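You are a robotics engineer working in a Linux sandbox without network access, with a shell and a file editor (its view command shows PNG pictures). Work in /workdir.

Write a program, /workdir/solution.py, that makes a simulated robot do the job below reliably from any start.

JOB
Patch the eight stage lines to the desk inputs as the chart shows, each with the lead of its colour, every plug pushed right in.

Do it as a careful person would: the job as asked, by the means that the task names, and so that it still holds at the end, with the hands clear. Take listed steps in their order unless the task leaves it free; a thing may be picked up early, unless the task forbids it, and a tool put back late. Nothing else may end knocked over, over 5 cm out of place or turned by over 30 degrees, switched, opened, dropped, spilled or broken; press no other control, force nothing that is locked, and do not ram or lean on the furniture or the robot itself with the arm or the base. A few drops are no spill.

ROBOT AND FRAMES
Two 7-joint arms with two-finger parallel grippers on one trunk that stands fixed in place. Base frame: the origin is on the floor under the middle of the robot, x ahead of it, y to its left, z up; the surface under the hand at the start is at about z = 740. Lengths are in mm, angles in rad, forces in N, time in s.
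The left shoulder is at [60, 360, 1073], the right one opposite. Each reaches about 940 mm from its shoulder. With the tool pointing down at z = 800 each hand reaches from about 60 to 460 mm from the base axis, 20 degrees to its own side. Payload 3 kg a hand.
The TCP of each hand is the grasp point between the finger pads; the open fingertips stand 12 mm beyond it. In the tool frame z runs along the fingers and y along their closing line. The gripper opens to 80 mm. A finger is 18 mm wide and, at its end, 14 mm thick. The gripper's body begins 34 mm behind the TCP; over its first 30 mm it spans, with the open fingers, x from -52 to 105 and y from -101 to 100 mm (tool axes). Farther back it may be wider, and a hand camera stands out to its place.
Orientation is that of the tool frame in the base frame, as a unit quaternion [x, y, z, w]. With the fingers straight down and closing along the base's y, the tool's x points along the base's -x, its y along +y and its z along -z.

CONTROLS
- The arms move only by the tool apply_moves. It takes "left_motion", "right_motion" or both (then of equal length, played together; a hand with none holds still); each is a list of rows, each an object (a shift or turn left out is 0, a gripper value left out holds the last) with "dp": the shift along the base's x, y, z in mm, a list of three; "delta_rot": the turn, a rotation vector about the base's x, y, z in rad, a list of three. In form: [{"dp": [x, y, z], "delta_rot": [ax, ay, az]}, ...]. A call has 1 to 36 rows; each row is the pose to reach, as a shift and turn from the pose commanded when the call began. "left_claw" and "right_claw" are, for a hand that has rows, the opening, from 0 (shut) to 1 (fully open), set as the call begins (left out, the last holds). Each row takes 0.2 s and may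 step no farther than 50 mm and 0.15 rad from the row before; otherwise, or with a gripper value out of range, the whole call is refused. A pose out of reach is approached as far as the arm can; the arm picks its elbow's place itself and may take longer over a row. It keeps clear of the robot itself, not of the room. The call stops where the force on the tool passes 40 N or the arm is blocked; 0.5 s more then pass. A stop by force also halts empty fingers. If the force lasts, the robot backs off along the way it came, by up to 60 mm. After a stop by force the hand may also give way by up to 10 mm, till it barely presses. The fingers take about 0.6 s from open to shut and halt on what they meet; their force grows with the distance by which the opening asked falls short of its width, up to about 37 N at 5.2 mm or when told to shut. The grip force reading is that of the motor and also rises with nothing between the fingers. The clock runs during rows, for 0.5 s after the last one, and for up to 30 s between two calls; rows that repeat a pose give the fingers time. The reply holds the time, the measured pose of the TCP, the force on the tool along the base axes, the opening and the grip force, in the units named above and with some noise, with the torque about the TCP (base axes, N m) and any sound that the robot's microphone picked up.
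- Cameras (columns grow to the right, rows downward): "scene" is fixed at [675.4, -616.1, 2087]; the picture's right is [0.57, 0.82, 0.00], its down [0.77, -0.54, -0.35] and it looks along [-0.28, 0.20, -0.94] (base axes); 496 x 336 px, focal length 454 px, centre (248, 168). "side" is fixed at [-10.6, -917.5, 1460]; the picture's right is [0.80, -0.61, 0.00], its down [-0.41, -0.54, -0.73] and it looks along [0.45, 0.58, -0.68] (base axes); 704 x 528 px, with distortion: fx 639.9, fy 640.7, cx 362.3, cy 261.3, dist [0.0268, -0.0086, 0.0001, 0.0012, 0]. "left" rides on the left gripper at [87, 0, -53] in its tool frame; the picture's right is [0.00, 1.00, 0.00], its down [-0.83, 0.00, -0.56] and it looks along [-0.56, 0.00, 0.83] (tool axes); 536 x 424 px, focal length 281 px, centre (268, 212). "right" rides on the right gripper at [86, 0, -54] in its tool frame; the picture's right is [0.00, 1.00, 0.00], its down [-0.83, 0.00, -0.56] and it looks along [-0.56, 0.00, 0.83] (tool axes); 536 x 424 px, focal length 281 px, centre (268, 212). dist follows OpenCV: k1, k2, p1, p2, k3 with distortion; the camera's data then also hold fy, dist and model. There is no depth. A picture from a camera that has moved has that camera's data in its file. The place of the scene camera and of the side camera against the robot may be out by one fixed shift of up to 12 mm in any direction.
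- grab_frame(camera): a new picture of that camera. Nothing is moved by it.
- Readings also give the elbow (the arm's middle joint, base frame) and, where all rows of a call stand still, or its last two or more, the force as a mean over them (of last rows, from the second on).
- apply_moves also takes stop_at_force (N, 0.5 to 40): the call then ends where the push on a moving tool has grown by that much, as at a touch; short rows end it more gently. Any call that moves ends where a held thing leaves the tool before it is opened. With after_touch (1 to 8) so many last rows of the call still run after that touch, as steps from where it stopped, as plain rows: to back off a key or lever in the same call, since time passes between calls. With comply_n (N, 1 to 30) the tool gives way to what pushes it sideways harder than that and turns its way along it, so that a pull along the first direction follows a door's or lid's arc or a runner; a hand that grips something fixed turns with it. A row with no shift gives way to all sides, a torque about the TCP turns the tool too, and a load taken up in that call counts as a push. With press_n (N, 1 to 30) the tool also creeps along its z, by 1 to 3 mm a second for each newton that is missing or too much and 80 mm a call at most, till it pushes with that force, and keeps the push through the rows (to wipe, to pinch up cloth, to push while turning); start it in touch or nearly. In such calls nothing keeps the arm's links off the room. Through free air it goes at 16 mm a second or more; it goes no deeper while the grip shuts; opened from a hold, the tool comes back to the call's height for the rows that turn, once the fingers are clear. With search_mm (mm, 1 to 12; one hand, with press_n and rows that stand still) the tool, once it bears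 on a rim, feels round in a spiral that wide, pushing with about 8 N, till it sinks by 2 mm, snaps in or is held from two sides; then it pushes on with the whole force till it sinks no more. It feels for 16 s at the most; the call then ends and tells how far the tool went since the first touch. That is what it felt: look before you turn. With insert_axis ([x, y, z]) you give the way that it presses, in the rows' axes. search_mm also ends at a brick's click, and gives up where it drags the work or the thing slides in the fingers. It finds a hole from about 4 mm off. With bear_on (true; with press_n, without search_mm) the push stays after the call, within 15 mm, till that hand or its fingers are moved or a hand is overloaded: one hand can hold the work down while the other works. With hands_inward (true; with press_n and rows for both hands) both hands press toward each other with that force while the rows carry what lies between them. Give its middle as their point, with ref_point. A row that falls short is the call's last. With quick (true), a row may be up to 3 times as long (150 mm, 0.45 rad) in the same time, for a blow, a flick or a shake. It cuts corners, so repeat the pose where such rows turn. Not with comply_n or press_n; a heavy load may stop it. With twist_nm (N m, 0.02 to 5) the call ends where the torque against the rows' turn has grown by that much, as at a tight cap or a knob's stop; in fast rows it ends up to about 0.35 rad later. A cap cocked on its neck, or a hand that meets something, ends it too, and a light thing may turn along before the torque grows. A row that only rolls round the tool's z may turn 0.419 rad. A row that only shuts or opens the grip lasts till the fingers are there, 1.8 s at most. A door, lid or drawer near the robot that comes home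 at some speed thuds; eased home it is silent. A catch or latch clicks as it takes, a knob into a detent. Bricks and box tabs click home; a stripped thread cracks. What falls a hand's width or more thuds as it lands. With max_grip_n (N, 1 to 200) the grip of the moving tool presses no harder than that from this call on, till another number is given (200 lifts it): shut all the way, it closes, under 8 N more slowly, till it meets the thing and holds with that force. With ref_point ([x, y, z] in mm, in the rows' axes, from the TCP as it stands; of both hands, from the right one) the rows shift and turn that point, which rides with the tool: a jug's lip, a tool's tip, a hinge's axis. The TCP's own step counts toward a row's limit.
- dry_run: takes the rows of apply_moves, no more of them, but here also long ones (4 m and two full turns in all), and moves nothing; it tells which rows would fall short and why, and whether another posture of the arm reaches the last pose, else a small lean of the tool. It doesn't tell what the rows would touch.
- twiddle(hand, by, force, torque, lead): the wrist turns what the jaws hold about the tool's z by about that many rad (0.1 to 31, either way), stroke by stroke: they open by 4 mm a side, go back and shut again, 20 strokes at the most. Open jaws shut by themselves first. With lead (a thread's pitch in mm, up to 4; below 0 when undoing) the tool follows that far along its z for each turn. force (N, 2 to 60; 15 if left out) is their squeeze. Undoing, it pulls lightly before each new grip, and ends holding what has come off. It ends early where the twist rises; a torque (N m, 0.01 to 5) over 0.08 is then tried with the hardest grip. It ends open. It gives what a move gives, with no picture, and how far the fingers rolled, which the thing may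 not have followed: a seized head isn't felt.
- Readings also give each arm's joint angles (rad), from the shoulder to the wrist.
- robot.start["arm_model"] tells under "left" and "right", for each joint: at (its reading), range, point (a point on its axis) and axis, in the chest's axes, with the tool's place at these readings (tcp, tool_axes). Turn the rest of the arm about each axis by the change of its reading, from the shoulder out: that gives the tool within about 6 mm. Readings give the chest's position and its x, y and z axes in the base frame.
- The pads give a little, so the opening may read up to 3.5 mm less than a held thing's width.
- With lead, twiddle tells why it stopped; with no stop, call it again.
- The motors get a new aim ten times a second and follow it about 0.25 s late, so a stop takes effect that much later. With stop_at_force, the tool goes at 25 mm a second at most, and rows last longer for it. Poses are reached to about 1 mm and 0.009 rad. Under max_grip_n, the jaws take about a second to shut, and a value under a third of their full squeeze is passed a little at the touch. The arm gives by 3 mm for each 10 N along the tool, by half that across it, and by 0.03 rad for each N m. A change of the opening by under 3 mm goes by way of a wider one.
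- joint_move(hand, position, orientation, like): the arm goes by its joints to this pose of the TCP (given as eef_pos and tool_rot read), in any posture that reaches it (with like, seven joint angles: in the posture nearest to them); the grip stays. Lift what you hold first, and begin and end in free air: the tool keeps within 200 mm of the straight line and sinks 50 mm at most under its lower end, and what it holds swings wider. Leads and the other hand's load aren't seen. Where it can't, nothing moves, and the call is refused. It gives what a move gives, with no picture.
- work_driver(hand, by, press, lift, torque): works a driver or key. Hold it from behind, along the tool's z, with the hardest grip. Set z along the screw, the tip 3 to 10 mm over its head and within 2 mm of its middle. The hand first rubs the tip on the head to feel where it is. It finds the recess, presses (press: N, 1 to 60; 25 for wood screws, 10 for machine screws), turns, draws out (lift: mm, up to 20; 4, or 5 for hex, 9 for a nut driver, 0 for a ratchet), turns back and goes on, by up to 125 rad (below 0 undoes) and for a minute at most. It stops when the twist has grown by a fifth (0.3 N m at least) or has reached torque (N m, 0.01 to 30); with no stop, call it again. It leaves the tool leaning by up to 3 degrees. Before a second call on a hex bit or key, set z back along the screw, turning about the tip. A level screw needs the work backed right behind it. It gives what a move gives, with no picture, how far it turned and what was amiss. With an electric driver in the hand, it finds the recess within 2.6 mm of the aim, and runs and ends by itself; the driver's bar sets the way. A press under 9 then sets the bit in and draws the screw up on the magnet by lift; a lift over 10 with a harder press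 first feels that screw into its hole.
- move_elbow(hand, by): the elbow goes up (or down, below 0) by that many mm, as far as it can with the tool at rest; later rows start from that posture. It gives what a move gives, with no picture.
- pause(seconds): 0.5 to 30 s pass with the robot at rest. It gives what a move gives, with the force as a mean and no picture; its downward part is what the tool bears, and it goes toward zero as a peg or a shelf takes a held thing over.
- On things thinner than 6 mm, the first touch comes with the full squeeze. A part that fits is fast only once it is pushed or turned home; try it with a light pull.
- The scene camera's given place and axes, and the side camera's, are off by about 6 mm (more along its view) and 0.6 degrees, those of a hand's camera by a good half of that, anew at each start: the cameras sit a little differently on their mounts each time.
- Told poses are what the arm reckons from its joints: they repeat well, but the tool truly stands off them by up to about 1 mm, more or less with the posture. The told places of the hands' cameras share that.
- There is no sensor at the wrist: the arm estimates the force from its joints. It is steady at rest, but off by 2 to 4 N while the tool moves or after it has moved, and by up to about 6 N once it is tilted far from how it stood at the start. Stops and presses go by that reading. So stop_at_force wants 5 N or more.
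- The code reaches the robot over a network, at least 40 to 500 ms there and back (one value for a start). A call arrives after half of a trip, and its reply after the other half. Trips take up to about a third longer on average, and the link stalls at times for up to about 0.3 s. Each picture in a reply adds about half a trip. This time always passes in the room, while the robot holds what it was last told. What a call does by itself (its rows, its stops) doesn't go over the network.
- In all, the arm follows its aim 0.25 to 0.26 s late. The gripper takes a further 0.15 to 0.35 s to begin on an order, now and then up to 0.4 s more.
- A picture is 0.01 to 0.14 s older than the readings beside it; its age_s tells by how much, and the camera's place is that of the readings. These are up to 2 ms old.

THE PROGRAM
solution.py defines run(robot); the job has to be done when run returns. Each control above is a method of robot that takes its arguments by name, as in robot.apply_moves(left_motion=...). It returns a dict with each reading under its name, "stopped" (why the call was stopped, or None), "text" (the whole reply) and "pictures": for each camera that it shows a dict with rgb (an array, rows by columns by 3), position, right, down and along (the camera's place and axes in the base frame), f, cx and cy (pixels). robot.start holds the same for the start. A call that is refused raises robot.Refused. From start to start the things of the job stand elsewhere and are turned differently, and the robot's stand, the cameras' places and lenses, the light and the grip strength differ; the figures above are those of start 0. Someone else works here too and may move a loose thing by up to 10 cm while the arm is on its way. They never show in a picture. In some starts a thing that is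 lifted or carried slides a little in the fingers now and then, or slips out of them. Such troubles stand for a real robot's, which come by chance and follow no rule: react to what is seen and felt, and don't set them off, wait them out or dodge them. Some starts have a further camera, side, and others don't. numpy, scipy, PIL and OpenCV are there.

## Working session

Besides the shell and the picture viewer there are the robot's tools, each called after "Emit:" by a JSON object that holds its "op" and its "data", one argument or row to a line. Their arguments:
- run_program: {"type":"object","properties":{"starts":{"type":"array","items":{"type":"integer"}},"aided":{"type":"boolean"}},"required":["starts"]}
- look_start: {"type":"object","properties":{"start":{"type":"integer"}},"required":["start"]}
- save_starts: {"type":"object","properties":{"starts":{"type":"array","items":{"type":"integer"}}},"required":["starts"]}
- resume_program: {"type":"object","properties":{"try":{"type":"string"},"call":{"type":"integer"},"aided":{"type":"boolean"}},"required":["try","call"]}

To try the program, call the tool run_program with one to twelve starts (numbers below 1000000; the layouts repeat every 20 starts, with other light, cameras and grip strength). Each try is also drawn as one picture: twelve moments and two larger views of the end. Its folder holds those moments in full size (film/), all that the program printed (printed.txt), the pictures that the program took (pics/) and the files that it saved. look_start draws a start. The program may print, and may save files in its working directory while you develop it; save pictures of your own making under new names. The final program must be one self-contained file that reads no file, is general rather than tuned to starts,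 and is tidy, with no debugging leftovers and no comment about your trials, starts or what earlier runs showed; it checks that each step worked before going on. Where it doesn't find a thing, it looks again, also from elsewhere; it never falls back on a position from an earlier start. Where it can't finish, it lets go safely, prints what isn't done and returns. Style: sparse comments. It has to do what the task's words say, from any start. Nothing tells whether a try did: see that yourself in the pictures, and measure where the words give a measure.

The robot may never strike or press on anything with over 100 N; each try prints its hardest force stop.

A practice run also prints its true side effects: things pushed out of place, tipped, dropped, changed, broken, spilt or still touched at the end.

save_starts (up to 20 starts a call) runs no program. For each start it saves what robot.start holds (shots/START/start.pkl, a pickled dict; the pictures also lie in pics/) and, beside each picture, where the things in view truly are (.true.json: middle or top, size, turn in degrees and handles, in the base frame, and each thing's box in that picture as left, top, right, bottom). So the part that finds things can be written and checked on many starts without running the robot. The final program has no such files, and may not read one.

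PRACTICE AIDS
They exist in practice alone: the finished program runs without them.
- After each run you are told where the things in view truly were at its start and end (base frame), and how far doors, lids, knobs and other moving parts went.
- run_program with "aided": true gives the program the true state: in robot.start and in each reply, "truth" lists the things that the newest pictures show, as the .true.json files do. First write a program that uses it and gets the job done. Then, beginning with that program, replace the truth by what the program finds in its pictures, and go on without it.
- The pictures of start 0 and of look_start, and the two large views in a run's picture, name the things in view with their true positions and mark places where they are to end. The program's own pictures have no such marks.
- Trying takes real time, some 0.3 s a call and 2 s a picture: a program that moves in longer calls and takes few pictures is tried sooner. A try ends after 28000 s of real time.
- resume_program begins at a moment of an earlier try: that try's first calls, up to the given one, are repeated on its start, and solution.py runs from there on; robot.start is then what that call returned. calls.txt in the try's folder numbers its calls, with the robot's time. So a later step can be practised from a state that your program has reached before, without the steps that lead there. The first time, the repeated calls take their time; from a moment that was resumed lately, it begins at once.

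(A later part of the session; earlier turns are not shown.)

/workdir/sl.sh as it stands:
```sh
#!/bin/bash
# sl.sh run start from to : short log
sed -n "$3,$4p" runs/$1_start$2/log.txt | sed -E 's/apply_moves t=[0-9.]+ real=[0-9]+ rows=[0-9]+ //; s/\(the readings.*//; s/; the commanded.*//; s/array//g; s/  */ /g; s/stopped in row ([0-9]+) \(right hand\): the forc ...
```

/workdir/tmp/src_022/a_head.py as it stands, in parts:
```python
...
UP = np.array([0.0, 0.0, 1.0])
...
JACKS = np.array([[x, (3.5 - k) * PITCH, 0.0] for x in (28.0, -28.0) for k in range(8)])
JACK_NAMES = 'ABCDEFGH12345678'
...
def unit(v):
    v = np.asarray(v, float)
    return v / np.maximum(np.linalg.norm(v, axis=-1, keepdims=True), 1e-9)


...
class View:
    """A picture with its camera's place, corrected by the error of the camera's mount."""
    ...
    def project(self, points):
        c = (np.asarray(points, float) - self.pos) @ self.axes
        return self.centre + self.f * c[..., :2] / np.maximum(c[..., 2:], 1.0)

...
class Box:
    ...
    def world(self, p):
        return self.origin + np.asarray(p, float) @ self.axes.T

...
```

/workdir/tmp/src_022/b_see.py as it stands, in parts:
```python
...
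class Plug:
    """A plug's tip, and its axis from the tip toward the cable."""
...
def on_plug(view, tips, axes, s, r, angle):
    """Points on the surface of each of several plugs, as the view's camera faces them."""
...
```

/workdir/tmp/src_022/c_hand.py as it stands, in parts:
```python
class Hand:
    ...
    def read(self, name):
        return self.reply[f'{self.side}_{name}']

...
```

```bash
cd /workdir; W=150 ./sl.sh 022 55 180 282; cat t24.py; cat held3.py | head -60; cat held_data.py
```

```text
upright
 #147 p=[-84.5 56.7 46.6] F=[-0.1, 0.5, -0.5] w=12.8
 #149 p=[-26.8 16.9 80.1] F=[-2.6, -2.4, -0.8] w=12.8
 #150 p=[-27.8 16. 84.4] F=[-0.8, 0.3, -0.3] w=12.8
n022_held [('yellow', '', 'hd', 0, 'sl', -88, 0.46)] [2.8 -0.8 58.6] -2.0
 box 0.92 0.78 [0.9 -0.9 0. ] 0.09
 #152 p=[-25.3 15.1 65.8] F=[-0.5, 0.7, 0.8] w=12.8
 #153 p=[-25.5 14.8 58.5] F=[-2.0, -0.6, 1.3] w=12.8 stop1 F
entered 0.2
 #154 p=[-25.9 15.7 74.5] F=[0.0, 0.1, -0.2] w=12.8
n023_held [('yellow', '', 'hd', 0, 'sl', -88, 0.48)] [2.7 -0.8 58.5] -1.7
 box 0.9 0.74 [0.8 -1.1 0. ] 0.12
 #156 p=[-25.9 15.3 65.6] F=[-2.1, -1.9, 1.0] w=12.8
 #157 p=[-26.2 15.8 57.3] F=[-2.9, -0.9, 0.9] w=12.8 stop1 F
entered 1.2
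 #158 p=[-26.5 14.9 74.4] F=[-1.6, 0.5, -0.9] w=12.8
n024_held [('yellow', '', 'hd', 0, 'sl', -89, 0.46)] [3.4 -0.9 57.4] -0.8
 box 0.9 0.75 [0.9 -0.9 0. ] 0.09
 #160 p=[-25.5 13.3 64.9] F=[-1.3, 0.3, 0.6] w=12.8
 #161 p=[-25.2 12.8 58.6] F=[-0.4, -1.4, 3.1] w=12.8 stop1 F
entered -1.2
 #162 p=[-26.7 16.7 28.9] F=[-1.2, 0.8, 1.1] w=12.8 the right tool went since the first touch: [-1.2, 3.4, -29.7] heard: snap stopped in row 3 (right 
 #163 p=[-26.6 16.8 28.8] F=[-6.7, 0.3, 24.3] w=12.8
pushed True [0.5 0.1 28.6] [-6.7, 0.3, 24.3]
in 4 True
 #164 p=[-26.6 16.9 28.9] F=[-1.7, -0.1, 1.9] w=19.8
 #165 p=[-30.7 26.9 73. ] F=[-1.5, -0.7, 0.1] w=19.8
 #166 p=[-30.5 27.9 169.8] F=[-1.2, -0.1, 0.9] w=19.8
 #167 p=[-69.9 27.1 279.7] F=[-1.6, -0.6, 0.5] w=19.8
 #168 joint_move t=453.2 real=1050 rows=0 p=[-69.7 28. 279.8] F=[-1.6, -0.1, 1.1] w=19.8
 #169 p=[-90.3 127.4 169.9] F=[-1.4, -0.2, 0.8] w=79.9
 box 0.98 0.77 [0.6 -1.1 0. ] 0.05
n025_partner [('yellow', ([-130., 171., -26.]), 'hd', 121, 'sl', 19, 0.66)]
 #171 p=[-128. 167.4 170.3] F=[-1.4, -0.7, -0.1] w=41.9
 #172 p=[-128.5 167.7 95. ] F=[0.0, -1.8, 1.5] w=41.9
n026_side []
 #174 p=[-128.1 167.9 94.9] F=[-1.3, -0.3, 1.9] w=41.9
n027_pick [('yellow', ([-130., 172., -32.]), 'hd', 122, 'sl', 16, 0.64)]
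 #176 dry every row is in reach
grip 0.0 [-127.2 168.2 -26.1] [121.9 15.8 0. 0. 0. 42. ] 0
 #177 p=[-127.4 168.5 -26. ] F=[-0.3, -0.5, 1.6] w=41.9
 #178 p=[-127.4 168.4 -25.8] F=[-0.6, -0.3, 2.0] w=13.0
 #179 p=[-127.3 167.8 3.6] F=[-2.3, -0.2, 0.3] w=13.0
 #180 p=[-135.3 131.5 154.6] F=[-0.2, -0.3, -1.0] w=13.0
 #181 p=[-135.3 56.8 100.3] F=[-2.3, -0.6, -1.6] w=13.0
 #182 p=[-130.8 57.2 24.6] F=[-3.3, -0.5, 0.2] w=13.0
at wall
 #183 p=[-80. 57. 46.8] F=[-3.0, 0.2, 0.9] w=13.3
upright
 #184 p=[-85. 56.8 47. ] F=[-1.9, -0.5, 0.3] w=12.8
 #186 p=[27.6 -51.1 144.6] F=[-2.4, 0.6, -0.6] w=12.8
 #187 p=[28.6 -51. 83.4] F=[-0.9, -1.0, 1.3] w=12.8
n028_held [('yellow', '', 'hd', 0, 'sl', -88, 0.39)] [2.6 -0.9 59. ] -1.7
 box 1.0 0.63 [-0.2 0.7 0. ] -0.11
 #189 p=[26.5 -49.6 66.2] F=[-1.0, -1.8, 0.7] w=12.8
 #190 p=[27. -49.6 58.6] F=[-1.2, 0.1, 2.5] w=12.8 stop1 F
entered 0.5
 #191 p=[26.5 -49.3 75. ] F=[-1.4, -0.4, -1.1] w=12.8
n029_held [('yellow', '', 'hd', 0, 'sl', -90, 0.4)] [0.9 -1.3 58.7] -0.4
 box 0.99 0.65 [-0.3 0.7 0. ] -0.03
 #193 p=[26.2 -49.3 65.5] F=[-0.4, -0.1, 1.0] w=12.8
 #194 p=[26.7 -50.2 57.7] F=[0.1, -1.8, 0.5] w=12.8 stop1 F
entered 1.0
 #195 p=[25.7 -49.3 74. ] F=[0.2, 0.7, -0.9] w=12.8
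n030_held [('yellow', '', 'hd', -180, 'sl', -86, 0.25)] [0.7 -1.6 57.9] 3.9
 box 1.0 0.6 [-0.2 0.6 0. ] -0.03
 #197 p=[25.7 -45.2 64. ] F=[-2.0, -1.9, 2.4] w=12.8
 #198 p=[26.8 -45.2 57.4] F=[0.8, 0.0, 0.9] w=12.8 stop1 F
entered 0.3
 #199 p=[28.5 -47.5 41.8] F=[-0.6, -2.1, 2.0] w=12.8 the right tool went since the first touch: [1.8, -2.0, -15.3] stopped in row 3 (right hand): it s
 #200 p=[28.7 -48.1 36.1] F=[-0.1, -3.2, -4.1] w=12.8 stop5 F
pushed False [-0.9 -0.2 21.6] [-0.1, -3.2, -4.1]
n031_blocked []
 #202 p=[28.7 -47.1 90.5] F=[-0.2, -0.6, -0.8] w=12.8
 #203 p=[28.2 -50.1 147.7] F=[-0.6, 0.2, 0.8] w=12.8
 #204 p=[27.8 -50. 86.8] F=[-0.5, -1.4, 0.6] w=12.8
n032_held [('yellow', '', 'hd', -180, 'sl', -85, 0.32)] [-4.7 -1. 63.8] 5.1
 box 1.0 0.63 [-0.5 0.7 0. ] -0.13
 #206 p=[26.2 -50. 73.7] F=[-1.2, -1.3, 0.9] w=12.8
 #207 p=[26.4 -49.6 61.4] F=[-1.6, 0.0, 3.6] w=12.8 stop1 F
entered 2.5
 #208 p=[25.4 -51.4 79.5] F=[-1.1, -1.7, 0.4] w=12.8
n033_held [('yellow', '', 'hd', -180, 'sl', -86, 0.22)] [-2.3 -0.7 61.3] 4.1
 box 1.0 0.6 [-0.6 0.9 0. ] -0.08
 #210 p=[25.2 -49.5 68. ] F=[-1.6, 0.3, 1.9] w=12.8
 #211 p=[25.8 -49.6 61.2] F=[-0.9, -1.6, 2.3] w=12.8 stop1 F
entered 0.1
 #212 p=[24.1 -49.2 76.8] F=[-1.1, -0.4, -1.2] w=12.8
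n034_held [('yellow', '', 'hd', -180, 'sl', -86, 0.2)] [-2.4 -0.6 61.3] 3.5
 box 1.0 0.6 [-0.3 0.9 0. ] -0.09
 #214 p=[25.1 -49.5 68.1] F=[-2.3, 0.5, 0.1] w=12.8
 #215 p=[25.4 -49.5 61.2] F=[-2.6, -0.8, 3.0] w=12.8 stop1 F
entered 0.1
 #216 p=[23.4 -55.1 58.8] F=[5.1, -1.4, 9.2] w=12.8 the right tool went since the first touch: [-2.1, -5.4, -2.2]
 #217 p=[20.8 -55.2 73.3] F=[0.1, -2.3, 0.5] w=12.8
n035_held [('yellow', '', 'hd', -180, 'sl', -89, 0.27)] [-0.4 -0.9 64.1] 0.7
 box 1.0 0.57 [-0.6 0.8 0. ] -0.09
 #219 p=[26.6 -50.4 71.3] F=[-0.8, -1.1, 0.9] w=12.8
 #220 p=[27. -50.7 58.1] F=[0.4, -0.5, 1.1] w=12.8 stop1 F
entered 6.0
 #221 p=[31.8 -53.9 50.4] F=[1.5, 3.6, 5.6] w=12.8 the right tool went since the first touch: [4.6, -3.4, -7.1]
 #222 p=[30.4 -55.8 76. ] F=[-1.6, -0.9, -0.7] w=12.8
n036_TROUBLE [] the plug does not find its jack
import sys,pickle,glob,cv2,numpy as np
exec(open('src/a_head.py').read())
ims=[]
for f,j in zip(sys.argv[1::2],sys.argv[2::2]):
    f=glob.glob('runs/'+f+'*.pkl')[0]
    o=pickle.load(open(f,'rb')); p=o['pictures']['right']; pos,rot=o['pose']
    q=dict(p)
    if 'held' in f:
        for n in ('right','down','along'): q[n]=rot@p[n]
        q['position']=pos+rot@p['position']
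    v=View(q,o['mount']); b=Box(*o['box'])
    c=v.project(b.world(JACKS[JACK_NAMES.index(j)]))
    k=2.2
    im=cv2.resize(v.rgb[:,:,::-1],None,fx=k,fy=k,interpolation=cv2.INTER_CUBIC)
    im=np.clip(255*(im/255.)**0.65,0,255).astype(np.uint8)
    for n in range(16):
        u=(v.project(b.world(JACKS[n]))+.5)*k
        cv2.putText(im,JACK_NAMES[n],tuple(map(int,u-[5,-5])),0,0.45,(255,255,0),1)
    x,y=((c+.5)*k).astype(int); im=cv2.copyMakeBorder(im,400,400,400,400,0)[y+400-170:y+400+210,x+400-190:x+400+190].copy()
    cv2.putText(im,f[9:-4]+' '+j,(4,14),0,0.5,(0,255,255),1)
    ims.append(im)
while len(ims)%4: ims.append(ims[0]*0)
cv2.imwrite('tmp/o.png',np.vstack([np.hstack(ims[i:i+4]) for i in range(0,len(ims),4)]))
import sys
sys.argv=['x','016']
exec(open('held2.py').read().split("if __name__")[0])
from multiprocessing import Pool
C=cases(sorted(glob.glob('runs/016_*')))+cases(sorted(glob.glob('runs/011_*'))[2:])+cases(['runs/011_start13'])
src=open('src/b_see.py').read()
fn=src[src.index('def held_plug'):src.index('def standing_out')]
def work(a):
    k,x0,sx,ln,sl=a
    g=dict(globals()); exec(fn.replace('[0.8, 0.0, reach or GRIP_AT + 3.0, -0.06]',f'[{x0},0,reach or 63.,{ln}]').replace('[1.0, 1.0, 6.0, 0.05]',f'[{sx},1.5,6.0,{sl}]'),g)
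    c=C[k]; o=pickle.load(open(c['views'][0]['f'],'rb')); v=View(o['pictures']['right'],o['mount'])
    p=g['held_plug']([v],c['views'][0]['colour'])
    return p.tip[0]+p.axis[0]*(p.tip[2]-7),p.tip[2],np.degrees(p.axis[0]),p.score,p.tip[0]
if __name__=='__main__':
  with Pool(4) as P:
    for par in ((0.8,1,-.06,.05),(2.5,1.5,-.02,.04),(2.5,3,-.02,.04),(2.5,6,-.02,.04),(2.5,2,-.01,.02)):
        R=np.array(P.map(work,[(k,*par) for k in range(len(C))]))
        T=np.array([[c['x0'],c['reach']] for c in C]); new=np.array(['016' in c['views'][0]['f'] for c in C])
        for m in (new,~new):
            e=R[m,:2]-T[m]
            print(par,'x0 err %.1f±%.1f corr %.2f  reach err med %.1f mad %.1f lean %.1f±%.1f score %.2f  tipx-truex0 %.1f±%.1f | true x0 %.1f±%.1f'%(e[:,0].mean(),e[:,0].std(),np.corrcoef(R[m,0],T[m,0])[0,1],np.median(e[:,1]),np.median(abs(e[:,1]-np.median(e[:,1]))),R[m,2].mean(),R[m,2].std(),R[m,3].mean(),(R[m,4]-T[m,0]).mean(),(R[m,4]-T[m,0]).std(),T[m,0].mean(),T[m,0].std()))
HD=[('008_start0',5,58.0),('008_start3',5,59.3),('008_start16',5,59.9),('008_start13',5,59.6),('009_start0',5,58.4),('009_start3',5,57.5),('009_start3',11,56.2),('009_start3',18,58.3),('009_start16',5,57.8),('009_start13',5,None),('009_start0',11,None)]
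```

```bash
cd /workdir; cat > t25.py <<'EOF'
import sys,pickle,glob,cv2,numpy as np
exec(open('src/a_head.py').read()+open('src/b_see.py').read())
ims=[]
for f in sys.argv[1:]:
    f=glob.glob('runs/'+f+'*held.pkl')[0]
    o=pickle.load(open(f,'rb')); v=View(o['pictures']['right'],o['mount'])
    tip,ax,sc,col=o['plugs'][0]; p=Plug(tip,ax)
    k=4
    im=cv2.resize(v.rgb[:,:,::-1],None,fx=k,fy=k,interpolation=cv2.INTER_CUBIC)
    im=np.clip(255*(im/255.)**0.75,0,255).astype(np.uint8)
    for s,r in ((0,0),(7.8,3.175),(13.8,3.175),(30,7),(35,7),(30,3.175)):
        for a in (-90,0,90):
            u=(v.project(on_plug(v,p.tip[None],p.axis[None],np.array([s]),np.array([r]),np.array([a]))[0,0])+.5)*k
            cv2.circle(im,tuple(map(int,u)),1,(255,0,255),-1)
    x,y=((v.project([0,0,35.])+.5)*k).astype(int)
    im=im[y-200:y+260,x-110:x+110].copy()
    cv2.putText(im,f[9:-9],(4,14),0,0.5,(0,255,255),1)
    cv2.putText(im,'%.1f %.1f %.1f l%.1f s%.2f'%(*tip,np.degrees(ax[0]),sc),(4,30),0,0.45,(0,255,255),1)
    ims.append(im)
while len(ims)%7: ims.append(ims[0]*0)
cv2.imwrite('tmp/o.png',np.vstack([np.hstack(ims[i:i+7]) for i in range(0,len(ims),7)]))
EOF
python3 t25.py 022_start55/n0{04,13,22,23,28,29,30,32,80,81} 022_start55/n1{08,14,28,38}
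```

```text
(no output)
```

View /workdir/tmp/o.png

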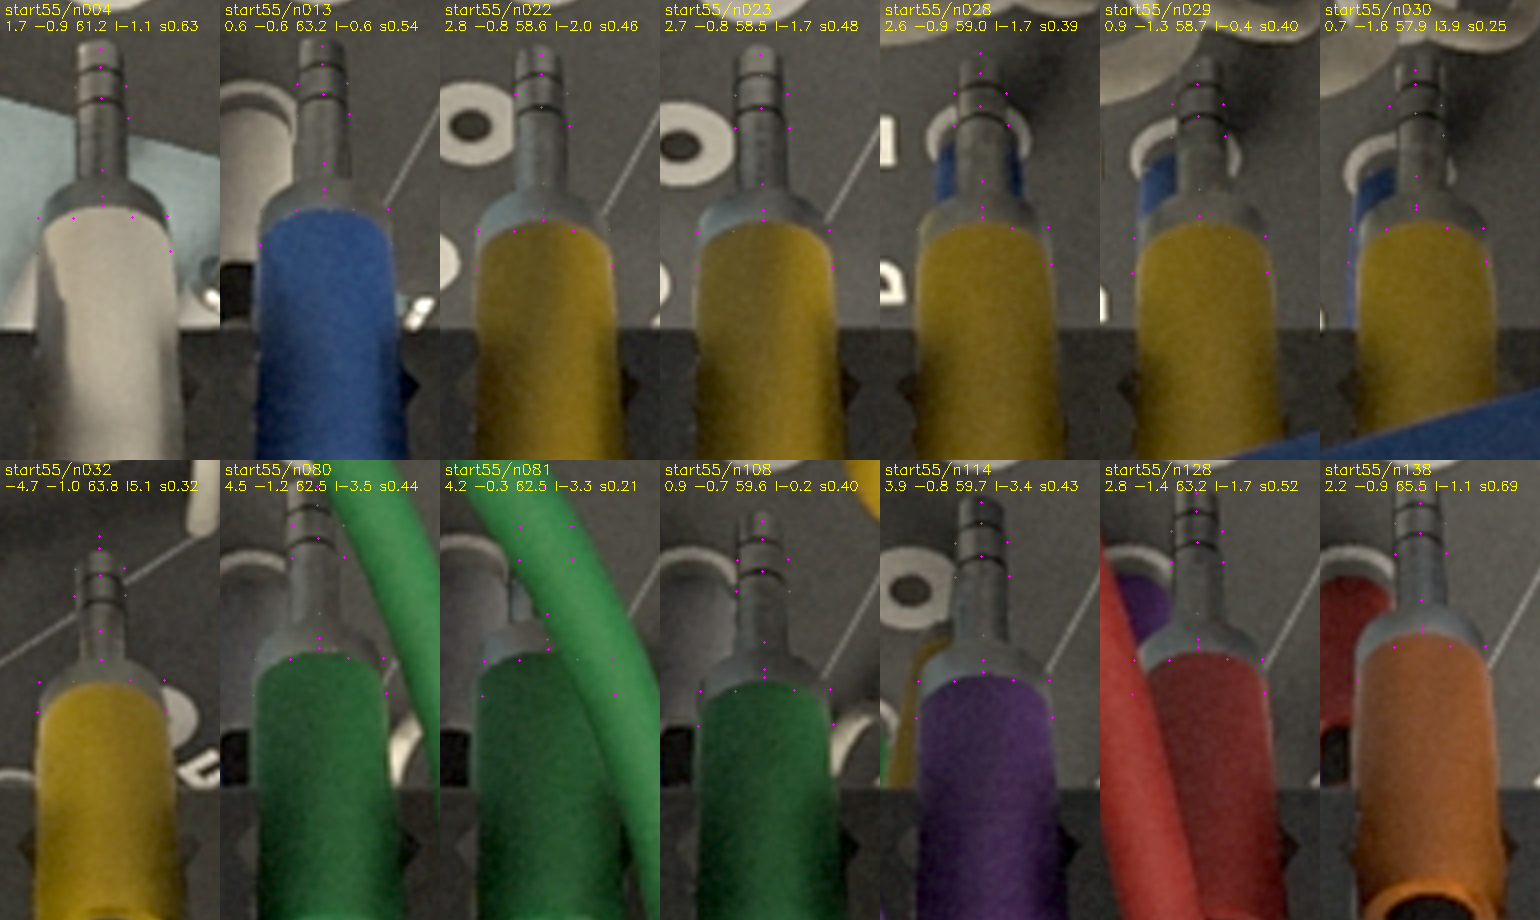

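```bash
cd /workdir; cat > t26.py <<'EOF'
import sys,pickle,glob,re,numpy as np
exec(open('src/a_head.py').read())
np.set_printoptions(precision=1,suppress=True,linewidth=200)
def arr(s): return np.array([float(x) for x in re.findall(r'-?\d+\.?\d*(?:e-?\d+)?',s)])
out=[]
for d in sorted(glob.glob('runs/02[0-2]_start*')+glob.glob('runs/019_start*')):
    try: L=open(d+'/log.txt').read().split('\n')
    except: continue
    series=[]
    for i,l in enumerate(L):
        m=re.match(r'(n\d+_held) ',l)
        if m:
            o=pickle.load(open(f'{d}/{m.group(1)}.pkl','rb')); tip,ax,sc,col=o['plugs'][0]
            b=Box(*o['box']); pos,rot=o['pose']
            off=np.zeros(3); dy=0; P=None; dep=None; sp=None; fin=None;swept=False
            for j in range(i+1,min(i+14,len(L))):
                t=L[j]
                if '_held' in t or 'TROUBLE' in t: break
                if 'swept' in t: swept=True
                if t.startswith('    box') and dep is None:
                    mm=re.match(r'\s+box (\S+) (\S+) \[(.*)\] (\S+)',t)
                    if float(mm.group(2))>=0.3: off=arr(mm.group(3)); dy=float(mm.group(4))
                if 'BOX MOVED' in t: b=Box(b.world(off),b.yaw+dy); off=off*0; dy=0
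                if t.startswith('entered'):
                    dep=float(t.split()[1]); P=arr(re.search(r'p=\[(.*?)\]',L[j-1]).group(1))
                    if 'first touch' in L[j+1]:
                        sp=arr(re.search(r'first touch: \[(.*?)\]',L[j+1]).group(1)); 
                if t.startswith('pushed'):
                    fin=arr(re.search(r'p=\[(.*?)\]',L[j-1]).group(1)); ok='True' in t; break
            if P is None: continue
            bb=Box(off,dy); J=bb.world(JACKS); k=np.argmin(np.linalg.norm((J-P)[:,:2],axis=1))
            xa=rot[:,0]@b.axes; xa[2]=0; xa=unit(xa); ya=np.cross(-UP,xa)
            T=np.array([xa,ya]).T
            yaw=(np.degrees(np.arctan2(-xa[1],-xa[0]))+135)%360-135
            series.append(dict(f=f'{d}/{m.group(1)}',col=col,tip=tip,lean=np.degrees(ax[0]),sc=sc,dep=dep,jack=k,yaw=yaw,swept=swept,
                 aim=(J[k]-P)@T, z=P[2], sp=None if sp is None else np.r_[(sp@b.axes)@T,sp[2]], fin=None if fin is None else np.r_[(J[k]-fin)@T,fin[2]]))
            if fin is not None: out.append(series); series=[]
        if 'TROUBLE' in l and series: out.append(series); series=[]
pickle.dump(out,open('tmp/ins.pkl','wb'))
print(len(out),'series; first hit',sum(s[0]['dep']>=8.5 for s in out))
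for s in out:
    if s[0]['dep']<8.5:
        print(s[0]['f'][5:],s[0]['col'],JACK_NAMES[s[0]['jack']],round(s[0]['yaw']))
        for a in s: print('    tip',a['tip'],'l %.1f s %.2f'%(a['lean'],a['sc']),'dep',a['dep'],'jack-tcp',a['aim'],'z',a['z'],'sp',a['sp'],'fin',a['fin'])
EOF
python3 t26.py
```

```text
245 series; first hit 200
020_start41/n009_held white 8 -70
    tip [ 0.2 -0.  59.3] l 0.6 s 0.52 dep -0.3 jack-tcp [ 1. -1.] z 59.7 sp None fin None
    tip [ 0.8 -1.  59.8] l -0.6 s 0.51 dep 10.9 jack-tcp [-0.7 -0.5] z 48.9 sp None fin [-0.2 -0.3 28.7]
020_start41/n017_held white 8 -70
    tip [ 4.2 -0.1 59.8] l -3.3 s 0.43 dep 0.2 jack-tcp [ 0.5 -0.1] z 59.8 sp None fin None
    tip [ 4.6 -0.7 59.5] l -3.7 s 0.48 dep -0.2 jack-tcp [ 1.  -1.1] z 59.9 sp None fin None
    tip [-1.  -0.7 59.7] l 0.2 s 0.53 dep 11.2 jack-tcp [-1.1  0. ] z 48.5 sp None fin [-0.9 -0.1 29.6]
020_start41/n139_held purple 3 -70
    tip [ 3.5 -0.4 58.4] l -2.8 s 0.30 dep -0.9 jack-tcp [ 1.2 -0.4] z 59.4 sp None fin None
    tip [ 3.2 -1.2 59.5] l -3.3 s 0.39 dep 10.5 jack-tcp [-0.8 -0.7] z 49.1 sp None fin [-1.9 -0.7 29.2]
020_start41/n162_held orange B 35
    tip [ 2.6  0.3 61.5] l -1.8 s 0.41 dep -0.3 jack-tcp [1.1 0.5] z 61.9 sp None fin None
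    tip [ 0.6  0.  62. ] l -1.1 s 0.42 dep 10.2 jack-tcp [-0.1 -1. ] z 51.8 sp None fin [ 0.3 -1.1 33.2]
020_start41/n245_held yellow 4 -70
    tip [ 4.  -1.  64.1] l -2.7 s 0.61 dep 2.6 jack-tcp [ 0.8 -1.2] z 61.7 sp None fin None
    tip [ 5.9 -1.3 61.8] l -1.2 s 0.56 dep 9.1 jack-tcp [ 4.1 -1. ] z 52.8 sp None fin [ 2.2 -0.8 42.2]
020_start41/n248_held yellow 4 -70
    tip [ 4.6 -1.3 64. ] l -3.1 s 0.52 dep 1.4 jack-tcp [ 3.5 -2.1] z 62.8 sp None fin None
    tip [ 5.4 -1.3 62.6] l -2.6 s 0.57 dep 10.8 jack-tcp [ 2.5 -1.4] z 52.0 sp None fin [ 1.7 -0.9 33.3]
020_start41/n254_held yellow F 35
    tip [ 4.  -0.5 58.1] l -3.4 s 0.45 dep 1.1 jack-tcp [ 1.1 -1.1] z 57.2 sp None fin None
    tip [ 5.3 -1.1 57.3] l -3.2 s 0.35 dep 9.0 jack-tcp [ 1.6 -0.9] z 48.5 sp None fin [ 1.7 -0.9 30.1]
020_start42/n029_held yellow F 35
    tip [ 2.8 -0.6 61.5] l -2.7 s 0.59 dep 0.4 jack-tcp [-0.4 -0.5] z 61.2 sp None fin None
    tip [-1.  -0.  61.2] l 0.9 s 0.68 dep 10.5 jack-tcp [-0.2  0.2] z 50.7 sp None fin [ 0.5  0.4 30.7]
020_start42/n036_held grey 6 -70
    tip [ 3.7 -0.5 60. ] l -2.8 s 0.47 dep -0.7 jack-tcp [1.4 0.1] z 60.8 sp None fin None
    tip [ 3.1  0.2 60.4] l -3.1 s 0.36 dep 10.4 jack-tcp [-0.3 -0.2] z 50.1 sp None fin [-0.6 -0.2 30.6]
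020_start42/n053_held green C 70
    tip [ 2.9 -0.8 57.8] l -2.2 s 0.49 dep 1.0 jack-tcp [-0.  -0.7] z 56.9 sp None fin None
    tip [ 2.4 -0.5 57. ] l -0.0 s 0.44 dep 10.2 jack-tcp [ 2.4 -1. ] z 46.8 sp None fin [ 2.3 -0.4 28.5]
020_start42/n070_held red A 70
    tip [ 1.  -0.6 67.5] l -0.6 s 0.56 dep 3.3 jack-tcp [0.8 0.4] z 64.3 sp None fin None
    tip [ 5.1 -0.4 64.1] l -4.3 s 0.49 dep 11.3 jack-tcp [ 0.3 -0.2] z 53.0 sp None fin [ 1.4  0.  34. ]
020_start45/n008_held white G 70
    tip [ 3.2 -0.7 60.1] l -2.4 s 0.51 dep 0.5 jack-tcp [0.1 0.9] z 59.7 sp None fin None
    tip [ 0.3  0.1 59.7] l 0.5 s 0.60 dep 1.3 jack-tcp [ 1.1 -0.2] z 58.4 sp None fin None
    tip [ 1.8  0.3 58.7] l 0.6 s 0.50 dep 9.8 jack-tcp [1.8 0.7] z 48.9 sp None fin [ 1.4  1.  30.4]
020_start45/n046_held green 5 -70
    tip [-0.3 -0.2 61.6] l -0.0 s 0.62 dep -0.4 jack-tcp [ 0.  -0.7] z 62.0 sp None fin None
    tip [-0.7 -0.2 62.3] l -1.4 s 0.73 dep 0.6 jack-tcp [-2.8  0.5] z 61.6 sp None fin None
    tip [-0.6 -0.2 62.1] l -1.1 s 0.67 dep 0.3 jack-tcp [-2.  -1.2] z 61.8 sp [ -0.8   0.  -28.2] fin [-0.3 -1.4 30.4]
020_start45/n051_held green 5 -70
    tip [-0.7 -0.2 61.3] l 0.1 s 0.57 dep 0.1 jack-tcp [ 0.  -0.9] z 61.2 sp None fin None
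    tip [-0.6 -0.2 61.6] l -1.4 s 0.66 dep 12.1 jack-tcp [-2.2 -0.2] z 49.5 sp None fin [-1.2 -0.7 30.2]
020_start46/n048_held green 5 -70
    tip [ 2.7  0.2 59.9] l -2.0 s 0.50 dep 3.0 jack-tcp [ 0.8 -0.1] z 57.0 sp None fin None
    tip [-0.9  0.2 57. ] l 2.3 s 0.45 dep 11.1 jack-tcp [1.5 0.2] z 45.9 sp None fin [ 1.3  0.6 27.2]
021_start48/n026_held yellow F 35
    tip [ 2.6  0.8 60.6] l -1.7 s 0.82 dep 2.9 jack-tcp [1.6 0.2] z 57.7 sp None fin None
    tip [ 4.2  0.5 58. ] l 0.1 s 0.59 dep 0.6 jack-tcp [3.6 0.7] z 57.4 sp None fin None
    tip [ 4.9  1.5 57.8] l 0.2 s 0.66 dep -0.6 jack-tcp [5.1 1.5] z 58.4 sp [  2.   -0.4 -16.5] fin [ 2.9  2.1 32. ]
021_start49/n013_held blue 7 -70
    tip [ 2.7 -1.  60.7] l -3.0 s 0.60 dep 4.4 jack-tcp [ 0.3 -1.4] z 56.4 sp None fin None
    tip [ 5.5 -0.9 56.5] l -2.0 s 0.43 dep -0.9 jack-tcp [ 3.6 -2.2] z 57.5 sp None fin None
    tip [ 5.  -0.8 57.4] l -2.9 s 0.45 dep 10.9 jack-tcp [ 1.6 -0.4] z 46.7 sp None fin [ 0.6 -0.3 28.5]
021_start49/n071_held purple 3 -70
    tip [ 2.7 -0.8 61. ] l -3.0 s 0.49 dep 1.9 jack-tcp [-0.  -0.9] z 59.2 sp None fin None
    tip [ 4.1 -1.5 59.2] l -2.1 s 0.59 dep -0.8 jack-tcp [ 2.3 -1.1] z 60.1 sp None fin None
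    tip [ 3.8 -1.4 60. ] l -3.5 s 0.62 dep 1.2 jack-tcp [ 0.4 -1.5] z 58.9 sp [  1.5  -0.9 -10.7] fin [-1.7 -0.7 30.7]
021_start49/n081_held red 2 -70
    tip [ 3.1 -0.3 60.9] l -2.4 s 0.42 dep 1.5 jack-tcp [ 0.6 -0.7] z 59.4 sp None fin None
    tip [ 4.  -1.4 59.5] l -1.6 s 0.66 dep -1.2 jack-tcp [ 2.5 -1.5] z 60.8 sp None fin None
    tip [ 3.1 -0.1 60.6] l -2.5 s 0.65 dep 11.4 jack-tcp [-0.5  0. ] z 49.3 sp None fin [-1.1 -0.2 31.2]
021_start49/n098_held orange 1 -70
    tip [ 1.8 -0.9 60.4] l -1.8 s 0.44 dep -7.1 jack-tcp [-1.6 -2.5] z 67.6 sp None fin None
    tip [ 2.7 -0.7 59.2] l -1.8 s 0.67 dep -5.1 jack-tcp [3.6 0.9] z 64.3 sp None fin None
    tip [ 1.9 -0.8 60. ] l -1.5 s 0.74 dep 2.2 jack-tcp [1.6 0.4] z 57.8 sp [  1.7   0.2 -18.6] fin [-0.3 -0.1 29.8]
021_start49/n119_held grey H 90
    tip [ 4.9 -1.4 60.8] l -3.7 s 0.47 dep -1.1 jack-tcp [ 0.4 -1.1] z 62.1 sp None fin None
    tip [-1.9 -1.  62.3] l -0.2 s 0.46 dep 11.2 jack-tcp [-1.2  0. ] z 51.0 sp None fin [-1.2  0.4 34.9]
021_start49/n122_held grey H 90
    tip [ 0.9 -0.8 62.2] l -1.0 s 0.39 dep 1.3 jack-tcp [-0.8 -0.1] z 60.9 sp None fin None
    tip [ 2.7 -1.3 60.9] l -4.4 s 0.45 dep -0.3 jack-tcp [-1.9 -1.3] z 61.2 sp None fin None
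    tip [-3.5 -0.4 61. ] l 0.4 s 0.50 dep 10.7 jack-tcp [-2.3  0.2] z 50.4 sp None fin [-2.6  0.7 33.8]
021_start51/n008_held white G 70
    tip [ 3.6  0.7 58.9] l -3.2 s 0.64 dep 2.1 jack-tcp [0.7 0.7] z 56.9 sp None fin None
    tip [ 5.7  1.2 56.9] l -2.3 s 0.58 dep -0.2 jack-tcp [3.8 1.8] z 57.3 sp None fin None
    tip [ 7.6  1.1 57.1] l -4.9 s 0.60 dep 9.5 jack-tcp [1.3 0.4] z 48.0 sp None fin [ 1.9  0.9 25.2]
021_start51/n048_held green 5 -40
    tip [-0.6  0.6 57.1] l -0.0 s 0.65 dep -0.4 jack-tcp [-0.9  0.3] z 57.5 sp None fin None
    tip [-0.9  0.7 57.4] l -2.2 s 0.80 dep 0.7 jack-tcp [-3.1 -0. ] z 56.6 sp None fin None
    tip [-1.2  0.7 57.2] l -1.0 s 0.73 dep 0.9 jack-tcp [-2.3  1.8] z 56.3 sp [ -1.5   0.5 -14.9] fin [ 1.   0.1 25.2]
021_start51/n053_held green 5 -40
    tip [-0.6  0.6 59.4] l -0.6 s 0.63 dep 0.5 jack-tcp [-0.6  0.2] z 58.9 sp None fin None
    tip [ 0.1  0.7 58.9] l -1.9 s 0.79 dep 12.0 jack-tcp [-1.6  1. ] z 46.8 sp None fin [-0.4  0.7 31. ]
021_start51/n063_held green 5 -40
    tip [-1.1  0.7 57.2] l 0.9 s 0.67 dep 1.7 jack-tcp [-1.7 -0.5] z 55.5 sp None fin None
    tip [ 1.3  0.9 56.1] l -1.7 s 0.63 dep 12.2 jack-tcp [0.1 1.4] z 43.9 sp None fin [ 0.6  1.1 25.1]
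022_start52/n008_held white G 110
    tip [ 7.1  1.5 63.7] l -5.7 s 0.47 dep -1.4 jack-tcp [1.5 1.7] z 65.4 sp None fin None
    tip [ 6.1  1.5 64.5] l -6.9 s 0.48 dep 0.6 jack-tcp [-2.6  1.5] z 64.1 sp None fin None
    tip [ 6.5  1.3 63.5] l -5.7 s 0.53 dep -1.7 jack-tcp [0.4 1.6] z 65.5 sp [  3.9   0.9 -17.7] fin [-4.7  0.2 34.6]
022_start52/n027_held yellow F 90
    tip [ 3.2  0.4 58.4] l -2.6 s 0.59 dep 1.6 jack-tcp [0.2 0.5] z 56.8 sp None fin None
    tip [ 0.6  1.2 56.9] l 2.0 s 0.30 dep 9.1 jack-tcp [2.9 0.3] z 47.7 sp None fin [ 0.8  0.9 35.7]
022_start52/n030_held yellow F 140
    tip [ 2.   1.5 57.9] l -1.3 s 0.54 dep 1.5 jack-tcp [-0.   1.2] z 56.4 sp None fin None
    tip [ 2.8  1.6 56.6] l -0.0 s 0.58 dep -1.3 jack-tcp [3.6 1.3] z 57.9 sp None fin None
    tip [ 1.7  1.7 58.1] l -1.4 s 0.46 dep 1.1 jack-tcp [-0.3  2.1] z 57.0 sp [  0.5   2.5 -21.9] fin [-1.1  0.  28. ]
022_start52/n086_held purple D 90
    tip [ 3.7  0.1 61.1] l -2.5 s 0.44 dep 1.1 jack-tcp [0.5 0.5] z 60.1 sp None fin None
    tip [ 4.3  0.1 60.3] l -1.7 s 0.33 dep -1.1 jack-tcp [3.2 0.1] z 61.4 sp None fin None
    tip [ 3.4  0.2 61.5] l -2.4 s 0.33 dep 11.2 jack-tcp [0.2 0.3] z 50.3 sp None fin [ 0.1  0.4 31.6]
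022_start54/n017_held blue E 135
    tip [ 1.5  0.1 66. ] l -1.4 s 0.68 dep 4.1 jack-tcp [-0.2 -0.3] z 62.0 sp None fin None
    tip [ 3.6  0.3 62.2] l 0.4 s 0.41 dep 10.2 jack-tcp [3.4 0. ] z 52.0 sp None fin [ 3.1  0.2 33.3]
022_start54/n026_held yellow F 120
    tip [ 6.4  1.1 65.5] l -5.3 s 0.50 dep -1.0 jack-tcp [0.2 1.8] z 66.9 sp None fin None
    tip [ 5.6  1.1 66.3] l -5.7 s 0.57 dep 10.0 jack-tcp [-1.4  0.5] z 56.6 sp None fin [-3.   0.5 37.5]
022_start54/n061_held red A 135
    tip [ 0.7  0.3 63.9] l -0.7 s 0.61 dep 4.5 jack-tcp [0.6 0.1] z 59.5 sp None fin None
    tip [ 3.3  0.5 59.7] l -0.3 s 0.47 dep 10.1 jack-tcp [1.8 0.2] z 49.6 sp None fin [ 1.   0.4 31.6]
022_start55/n022_held yellow 4 -70
    tip [ 2.8 -0.8 58.6] l -2.0 s 0.46 dep 0.2 jack-tcp [ 1.7 -1.1] z 58.5 sp None fin None
    tip [ 2.7 -0.8 58.5] l -1.7 s 0.48 dep 1.2 jack-tcp [ 0.4 -1. ] z 57.3 sp None fin None
    tip [ 3.4 -0.9 57.4] l -0.8 s 0.46 dep -1.2 jack-tcp [ 3.7 -0.7] z 58.6 sp [  3.6   0.1 -29.7] fin [-0.5 -0.8 28.8]
022_start55/n028_held yellow F 90
    tip [ 2.6 -0.9 59. ] l -1.7 s 0.39 dep 0.5 jack-tcp [ 0.7 -0.7] z 58.6 sp None fin None
    tip [ 0.9 -1.3 58.7] l -0.4 s 0.40 dep 1.0 jack-tcp [ 0.1 -1. ] z 57.7 sp None fin None
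    tip [ 0.7 -1.6 57.9] l 3.9 s 0.25 dep 0.3 jack-tcp [ 5.2 -1. ] z 57.4 sp [  2.   -1.8 -15.3] fin [ 2.3  0.9 36.1]
022_start55/n032_held yellow F 140
    tip [-4.7 -1.  63.8] l 5.1 s 0.32 dep 2.5 jack-tcp [ 1.2 -0. ] z 61.4 sp None fin None
    tip [-2.3 -0.7 61.3] l 4.1 s 0.22 dep 0.1 jack-tcp [ 1.5 -0.6] z 61.2 sp None fin None
    tip [-2.4 -0.6 61.3] l 3.5 s 0.20 dep 0.1 jack-tcp [ 2.1 -0.9] z 61.2 sp [ 1.9  5.5 -2.2] fin None
    tip [-0.4 -0.9 64.1] l 0.7 s 0.27 dep 6.0 jack-tcp [-0.  -0.6] z 58.1 sp [ 5.7 -0.4 -7.1] fin None
022_start55/n080_held green 5 -70
    tip [ 4.5 -1.2 62.5] l -3.5 s 0.44 dep -0.2 jack-tcp [ 0.8 -1.1] z 62.8 sp None fin None
    tip [ 4.2 -0.3 62.5] l -3.3 s 0.21 dep -0.0 jack-tcp [ 1.  -0.1] z 62.7 sp None fin None
022_start55/n099_held green 5 -70
    tip [ 7.7 -1.5 67.2] l -5.7 s 0.47 dep -0.5 jack-tcp [ 0.7 -1.6] z 68.1 sp None fin None
    tip [ 3.4 -1.3 67.6] l -2.0 s 0.50 dep -1.2 jack-tcp [ 0.6 -0.7] z 68.9 sp None fin None
    tip [ 2.9 -1.3 68.7] l -2.7 s 0.51 dep -0.0 jack-tcp [ 0.4 -1.6] z 68.8 sp [  3.2   0.4 -16.5] fin [-3.3 -2.1 39.6]
022_start55/n108_held green 5 -70
    tip [ 0.9 -0.7 59.6] l -0.2 s 0.40 dep 0.5 jack-tcp [-0.  -1.3] z 59.1 sp None fin None
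    tip [ 1.5 -1.  59.2] l -0.5 s 0.36 dep 0.2 jack-tcp [ 0.8 -0.8] z 59.0 sp None fin None
    tip [ 2.3 -1.  59.1] l -1.1 s 0.38 dep -0.7 jack-tcp [ 2.1 -0.5] z 59.9 sp [  4.5   0.5 -29.6] fin [-2.2 -1.5 30.3]
022_start55/n114_held purple 3 -70
    tip [ 3.9 -0.8 59.7] l -3.4 s 0.43 dep -0.1 jack-tcp [ 1. -1.] z 59.9 sp None fin None
    tip [ 3.8 -0.8 59.8] l -3.6 s 0.43 dep 0.2 jack-tcp [ 0.3 -1.3] z 59.7 sp None fin None
    tip [ 3.6 -0.9 59.6] l -3.0 s 0.42 dep 1.2 jack-tcp [-0.1 -1.1] z 58.5 sp [  0.9  -0.2 -17.7] fin [-1.8 -0.9 30.4]
022_start55/n128_held red 2 -69
    tip [ 2.8 -1.4 63.2] l -1.7 s 0.52 dep 2.1 jack-tcp [ 1.1 -1.6] z 61.1 sp None fin None
    tip [ 4.2 -1.7 61.1] l -0.6 s 0.56 dep -1.2 jack-tcp [ 3.9 -1.1] z 62.3 sp None fin None
    tip [ 3.5 -1.6 62.3] l -1.5 s 0.57 dep 0.7 jack-tcp [ 2.  -2.3] z 61.6 sp [  1.7  -0.3 -18.3] fin [-0.7 -2.3 32.6]
022_start57/n016_held blue 7 -70
    tip [ 3.2 -1.3 58.4] l -2.2 s 0.52 dep 0.8 jack-tcp [ 1. -1.] z 57.6 sp None fin None
    tip [ 3.6 -1.4 57.6] l -1.0 s 0.47 dep -0.7 jack-tcp [ 2.5 -1.4] z 58.3 sp None fin None
    tip [ 3.4 -1.4 58.2] l -2.2 s 0.52 dep 1.5 jack-tcp [ 1.  -1.6] z 56.8 sp [  1.4  -0.6 -19.1] fin [-0.9 -1.2 28.7]
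022_start57/n026_held yellow 4 -70
    tip [ 1.3 -0.8 61.6] l -1.7 s 0.44 dep 2.3 jack-tcp [-0.7 -1. ] z 59.3 sp None fin None
    tip [-0.4 -1.3 59.5] l 1.1 s 0.55 dep 1.5 jack-tcp [ 0.5 -1.4] z 57.9 sp None fin None
    tip [ 1.  -1.3 58.1] l 1.4 s 0.53 dep -0.8 jack-tcp [ 2.2 -0.7] z 58.9 sp [  1.5  -0.  -19.8] fin [-0.1 -1.5 29.1]
022_start57/n056_held purple 3 -70
    tip [ 5.3 -0.7 59. ] l -4.6 s 0.46 dep 0.1 jack-tcp [ 0.  -2.4] z 59.1 sp None fin None
    tip [ 5.3 -0.8 58.8] l -4.6 s 0.46 dep -0.5 jack-tcp [ 1.1 -0.5] z 59.5 sp None fin None
    tip [ 4.5 -1.6 59.6] l -3.8 s 0.54 dep 10.8 jack-tcp [-0.3 -1.5] z 48.9 sp None fin [-1.3 -1.6 29.8]
022_start57/n066_held red 2 -70
    tip [ 3.5 -1.1 59.7] l -3.1 s 0.42 dep 1.9 jack-tcp [ 0.1 -1.6] z 57.8 sp None fin None
    tip [ 6.3 -1.5 57.7] l -3.5 s 0.48 dep -1.8 jack-tcp [ 2.9 -1.6] z 59.8 sp None fin None
    tip [ 5.2 -1.5 59.3] l -4.7 s 0.56 dep 1.6 jack-tcp [-0.2 -2. ] z 57.9 sp [  2.   -0.3 -19.3] fin [-2.7 -1.8 29.7]
```

```bash
cd /workdir; cat > t27.py <<'EOF'
import pickle,numpy as np
np.set_printoptions(precision=1,suppress=True,linewidth=200)
S=pickle.load(open('tmp/ins.pkl','rb'))
import collections
rows=[]
for s in S:
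    a=s[0]
    if a['swept']: continue
    xi=a['aim'][0]-a['z']*np.radians(a['lean'])
    rows.append((a['f'].split('/')[1],a['jack']<8,a['tip'][0],a['tip'][1],a['tip'][2],a['lean'],a['sc'],xi,a['aim'][1],a['dep'],*(s[-1]['fin'] if s[-1]['fin'] is not None else [np.nan]*3)))
R=np.array([r[1:] for r in rows],float); names=np.array([r[0] for r in rows])
hit=R[:,8]>=8.5
for n in sorted(set(names)):
    m=names==n
    print(n,m.sum(),'hit',hit[m].sum(),'tipx %.1f±%.1f'%(R[m,1].mean(),R[m,1].std()),'y %.1f±%.1f'%(R[m,2].mean(),R[m,2].std()),'lean %.1f±%.1f'%(R[m,4].mean(),R[m,4].std()),'fin x %.1f±%.1f y %.1f±%.1f'%(np.nanmean(R[m,9]),np.nanstd(R[m,9]),np.nanmean(R[m,10]),np.nanstd(R[m,10])),
      'reach err %.1f'%np.nanmedian(R[m,11]+30-R[m,3]))
e=R[:,11]+30-R[:,3]
print('reach err hits',np.nanpercentile(e[hit],[5,25,50,75,95]),'miss',np.nanpercentile(e[~hit],[5,25,50,75,95]))
for lo,hi in ((-9,0),(0,1),(1,2),(2,2.6),(2.6,3.2),(3.2,4),(4,9)):
    m=(R[:,1]>=lo)&(R[:,1]<hi); print('tipx',lo,hi,m.sum(),'hit %.2f'%hit[m].mean())
for lo,hi in ((50,58),(58,59.5),(59.5,61),(61,63),(63,66),(66,80)):
    m=(R[:,3]>=lo)&(R[:,3]<hi); print('reach',lo,hi,m.sum(),'hit %.2f'%hit[m].mean(),'tipx %.1f'%R[m,1].mean())
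for lo,hi in ((0,.45),(.45,.5),(.5,.55),(.55,.6),(.6,.7),(.7,1)):
    m=(R[:,5]>=lo)&(R[:,5]<hi); print('score',lo,hi,m.sum(),'hit %.2f'%hit[m].mean(),'tipx %.1f'%R[m,1].mean())
m=~hit; print('exec err miss',(R[m,6]-R[m,1]).mean(),(R[m,6]-R[m,1]).std(),(R[m,7]-R[m,2]).mean(),(R[m,7]-R[m,2]).std())
print('far hit',hit[R[:,0]>0].mean(),'near',hit[R[:,0]==0].mean())
EOF
python3 t27.py
```

```text
020_start41 17 hit 11 tipx 3.3±1.3 y -0.4±0.4 lean -2.4±1.3 fin x 0.4±1.3 y -0.4±0.4 reach err 0.1
020_start42 17 hit 13 tipx 2.6±1.1 y -0.7±0.2 lean -1.9±1.0 fin x 0.8±0.9 y -0.2±0.3 reach err -1.2
020_start45 17 hit 16 tipx 1.9±1.1 y -0.3±0.2 lean -1.5±1.1 fin x 0.4±1.1 y -0.2±0.7 reach err -0.6
020_start46 16 hit 16 tipx 2.7±0.8 y 0.1±0.2 lean -1.9±0.8 fin x 1.2±1.1 y 0.1±0.3 reach err -1.2
021_start48 16 hit 15 tipx 2.2±0.9 y 0.9±0.1 lean -1.4±1.2 fin x 1.8±1.1 y 0.6±0.9 reach err -1.8
021_start49 17 hit 12 tipx 2.9±1.1 y -0.8±0.3 lean -2.5±1.0 fin x 0.1±1.0 y -0.5±0.5 reach err -0.3
021_start50 17 hit 17 tipx 2.1±1.2 y 0.3±0.3 lean -1.5±1.0 fin x 0.9±0.7 y 0.3±0.5 reach err -1.6
021_start51 17 hit 16 tipx 2.5±1.1 y 0.7±0.2 lean -2.1±0.8 fin x 0.8±0.5 y 0.7±0.4 reach err -1.1
022_start52 15 hit 11 tipx 2.8±1.6 y 0.7±0.5 lean -2.0±1.4 fin x 0.2±1.5 y 0.4±0.3 reach err 0.1
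022_start54 16 hit 13 tipx 3.2±1.4 y 0.2±0.4 lean -2.5±1.2 fin x 0.7±1.2 y 0.2±0.3 reach err -0.6
022_start55 19 hit 11 tipx 2.1±2.2 y -0.9±0.3 lean -1.4±1.9 fin x 0.2±1.6 y -0.2±1.2 reach err -1.0
022_start57 17 hit 13 tipx 2.8±1.0 y -0.9±0.3 lean -2.2±0.9 fin x -0.0±1.2 y -0.3±1.0 reach err -0.0
reach err hits [-3.3 -1.8 -1.  -0.2  1.8] miss [-3.  -0.6  0.3  1.2  7.1]
tipx -9 0 5 hit 0.80
tipx 0 1 14 hit 0.71
tipx 1 2 40 hit 0.93
tipx 2 2.6 34 hit 0.94
tipx 2.6 3.2 45 hit 0.80
tipx 3.2 4 44 hit 0.77
tipx 4 9 19 hit 0.58
reach 50 58 6 hit 0.67 tipx 2.1
reach 58 59.5 40 hit 0.78 tipx 3.0
reach 59.5 61 53 hit 0.79 tipx 2.9
reach 61 63 34 hit 0.82 tipx 2.6
reach 63 66 45 hit 0.87 tipx 2.0
reach 66 80 23 hit 0.87 tipx 2.3
score 0 0.45 26 hit 0.50 tipx 2.9
score 0.45 0.5 26 hit 0.65 tipx 3.2
score 0.5 0.55 26 hit 0.77 tipx 2.4
score 0.55 0.6 24 hit 0.88 tipx 2.5
score 0.6 0.7 60 hit 0.92 tipx 2.3
score 0.7 1 39 hit 0.97 tipx 2.6
exec err miss 0.0213531939186619 0.5271698199302792 -0.07197665909992046 0.6264657123203797
far hit 0.8163265306122449 near 0.8155339805825242
```

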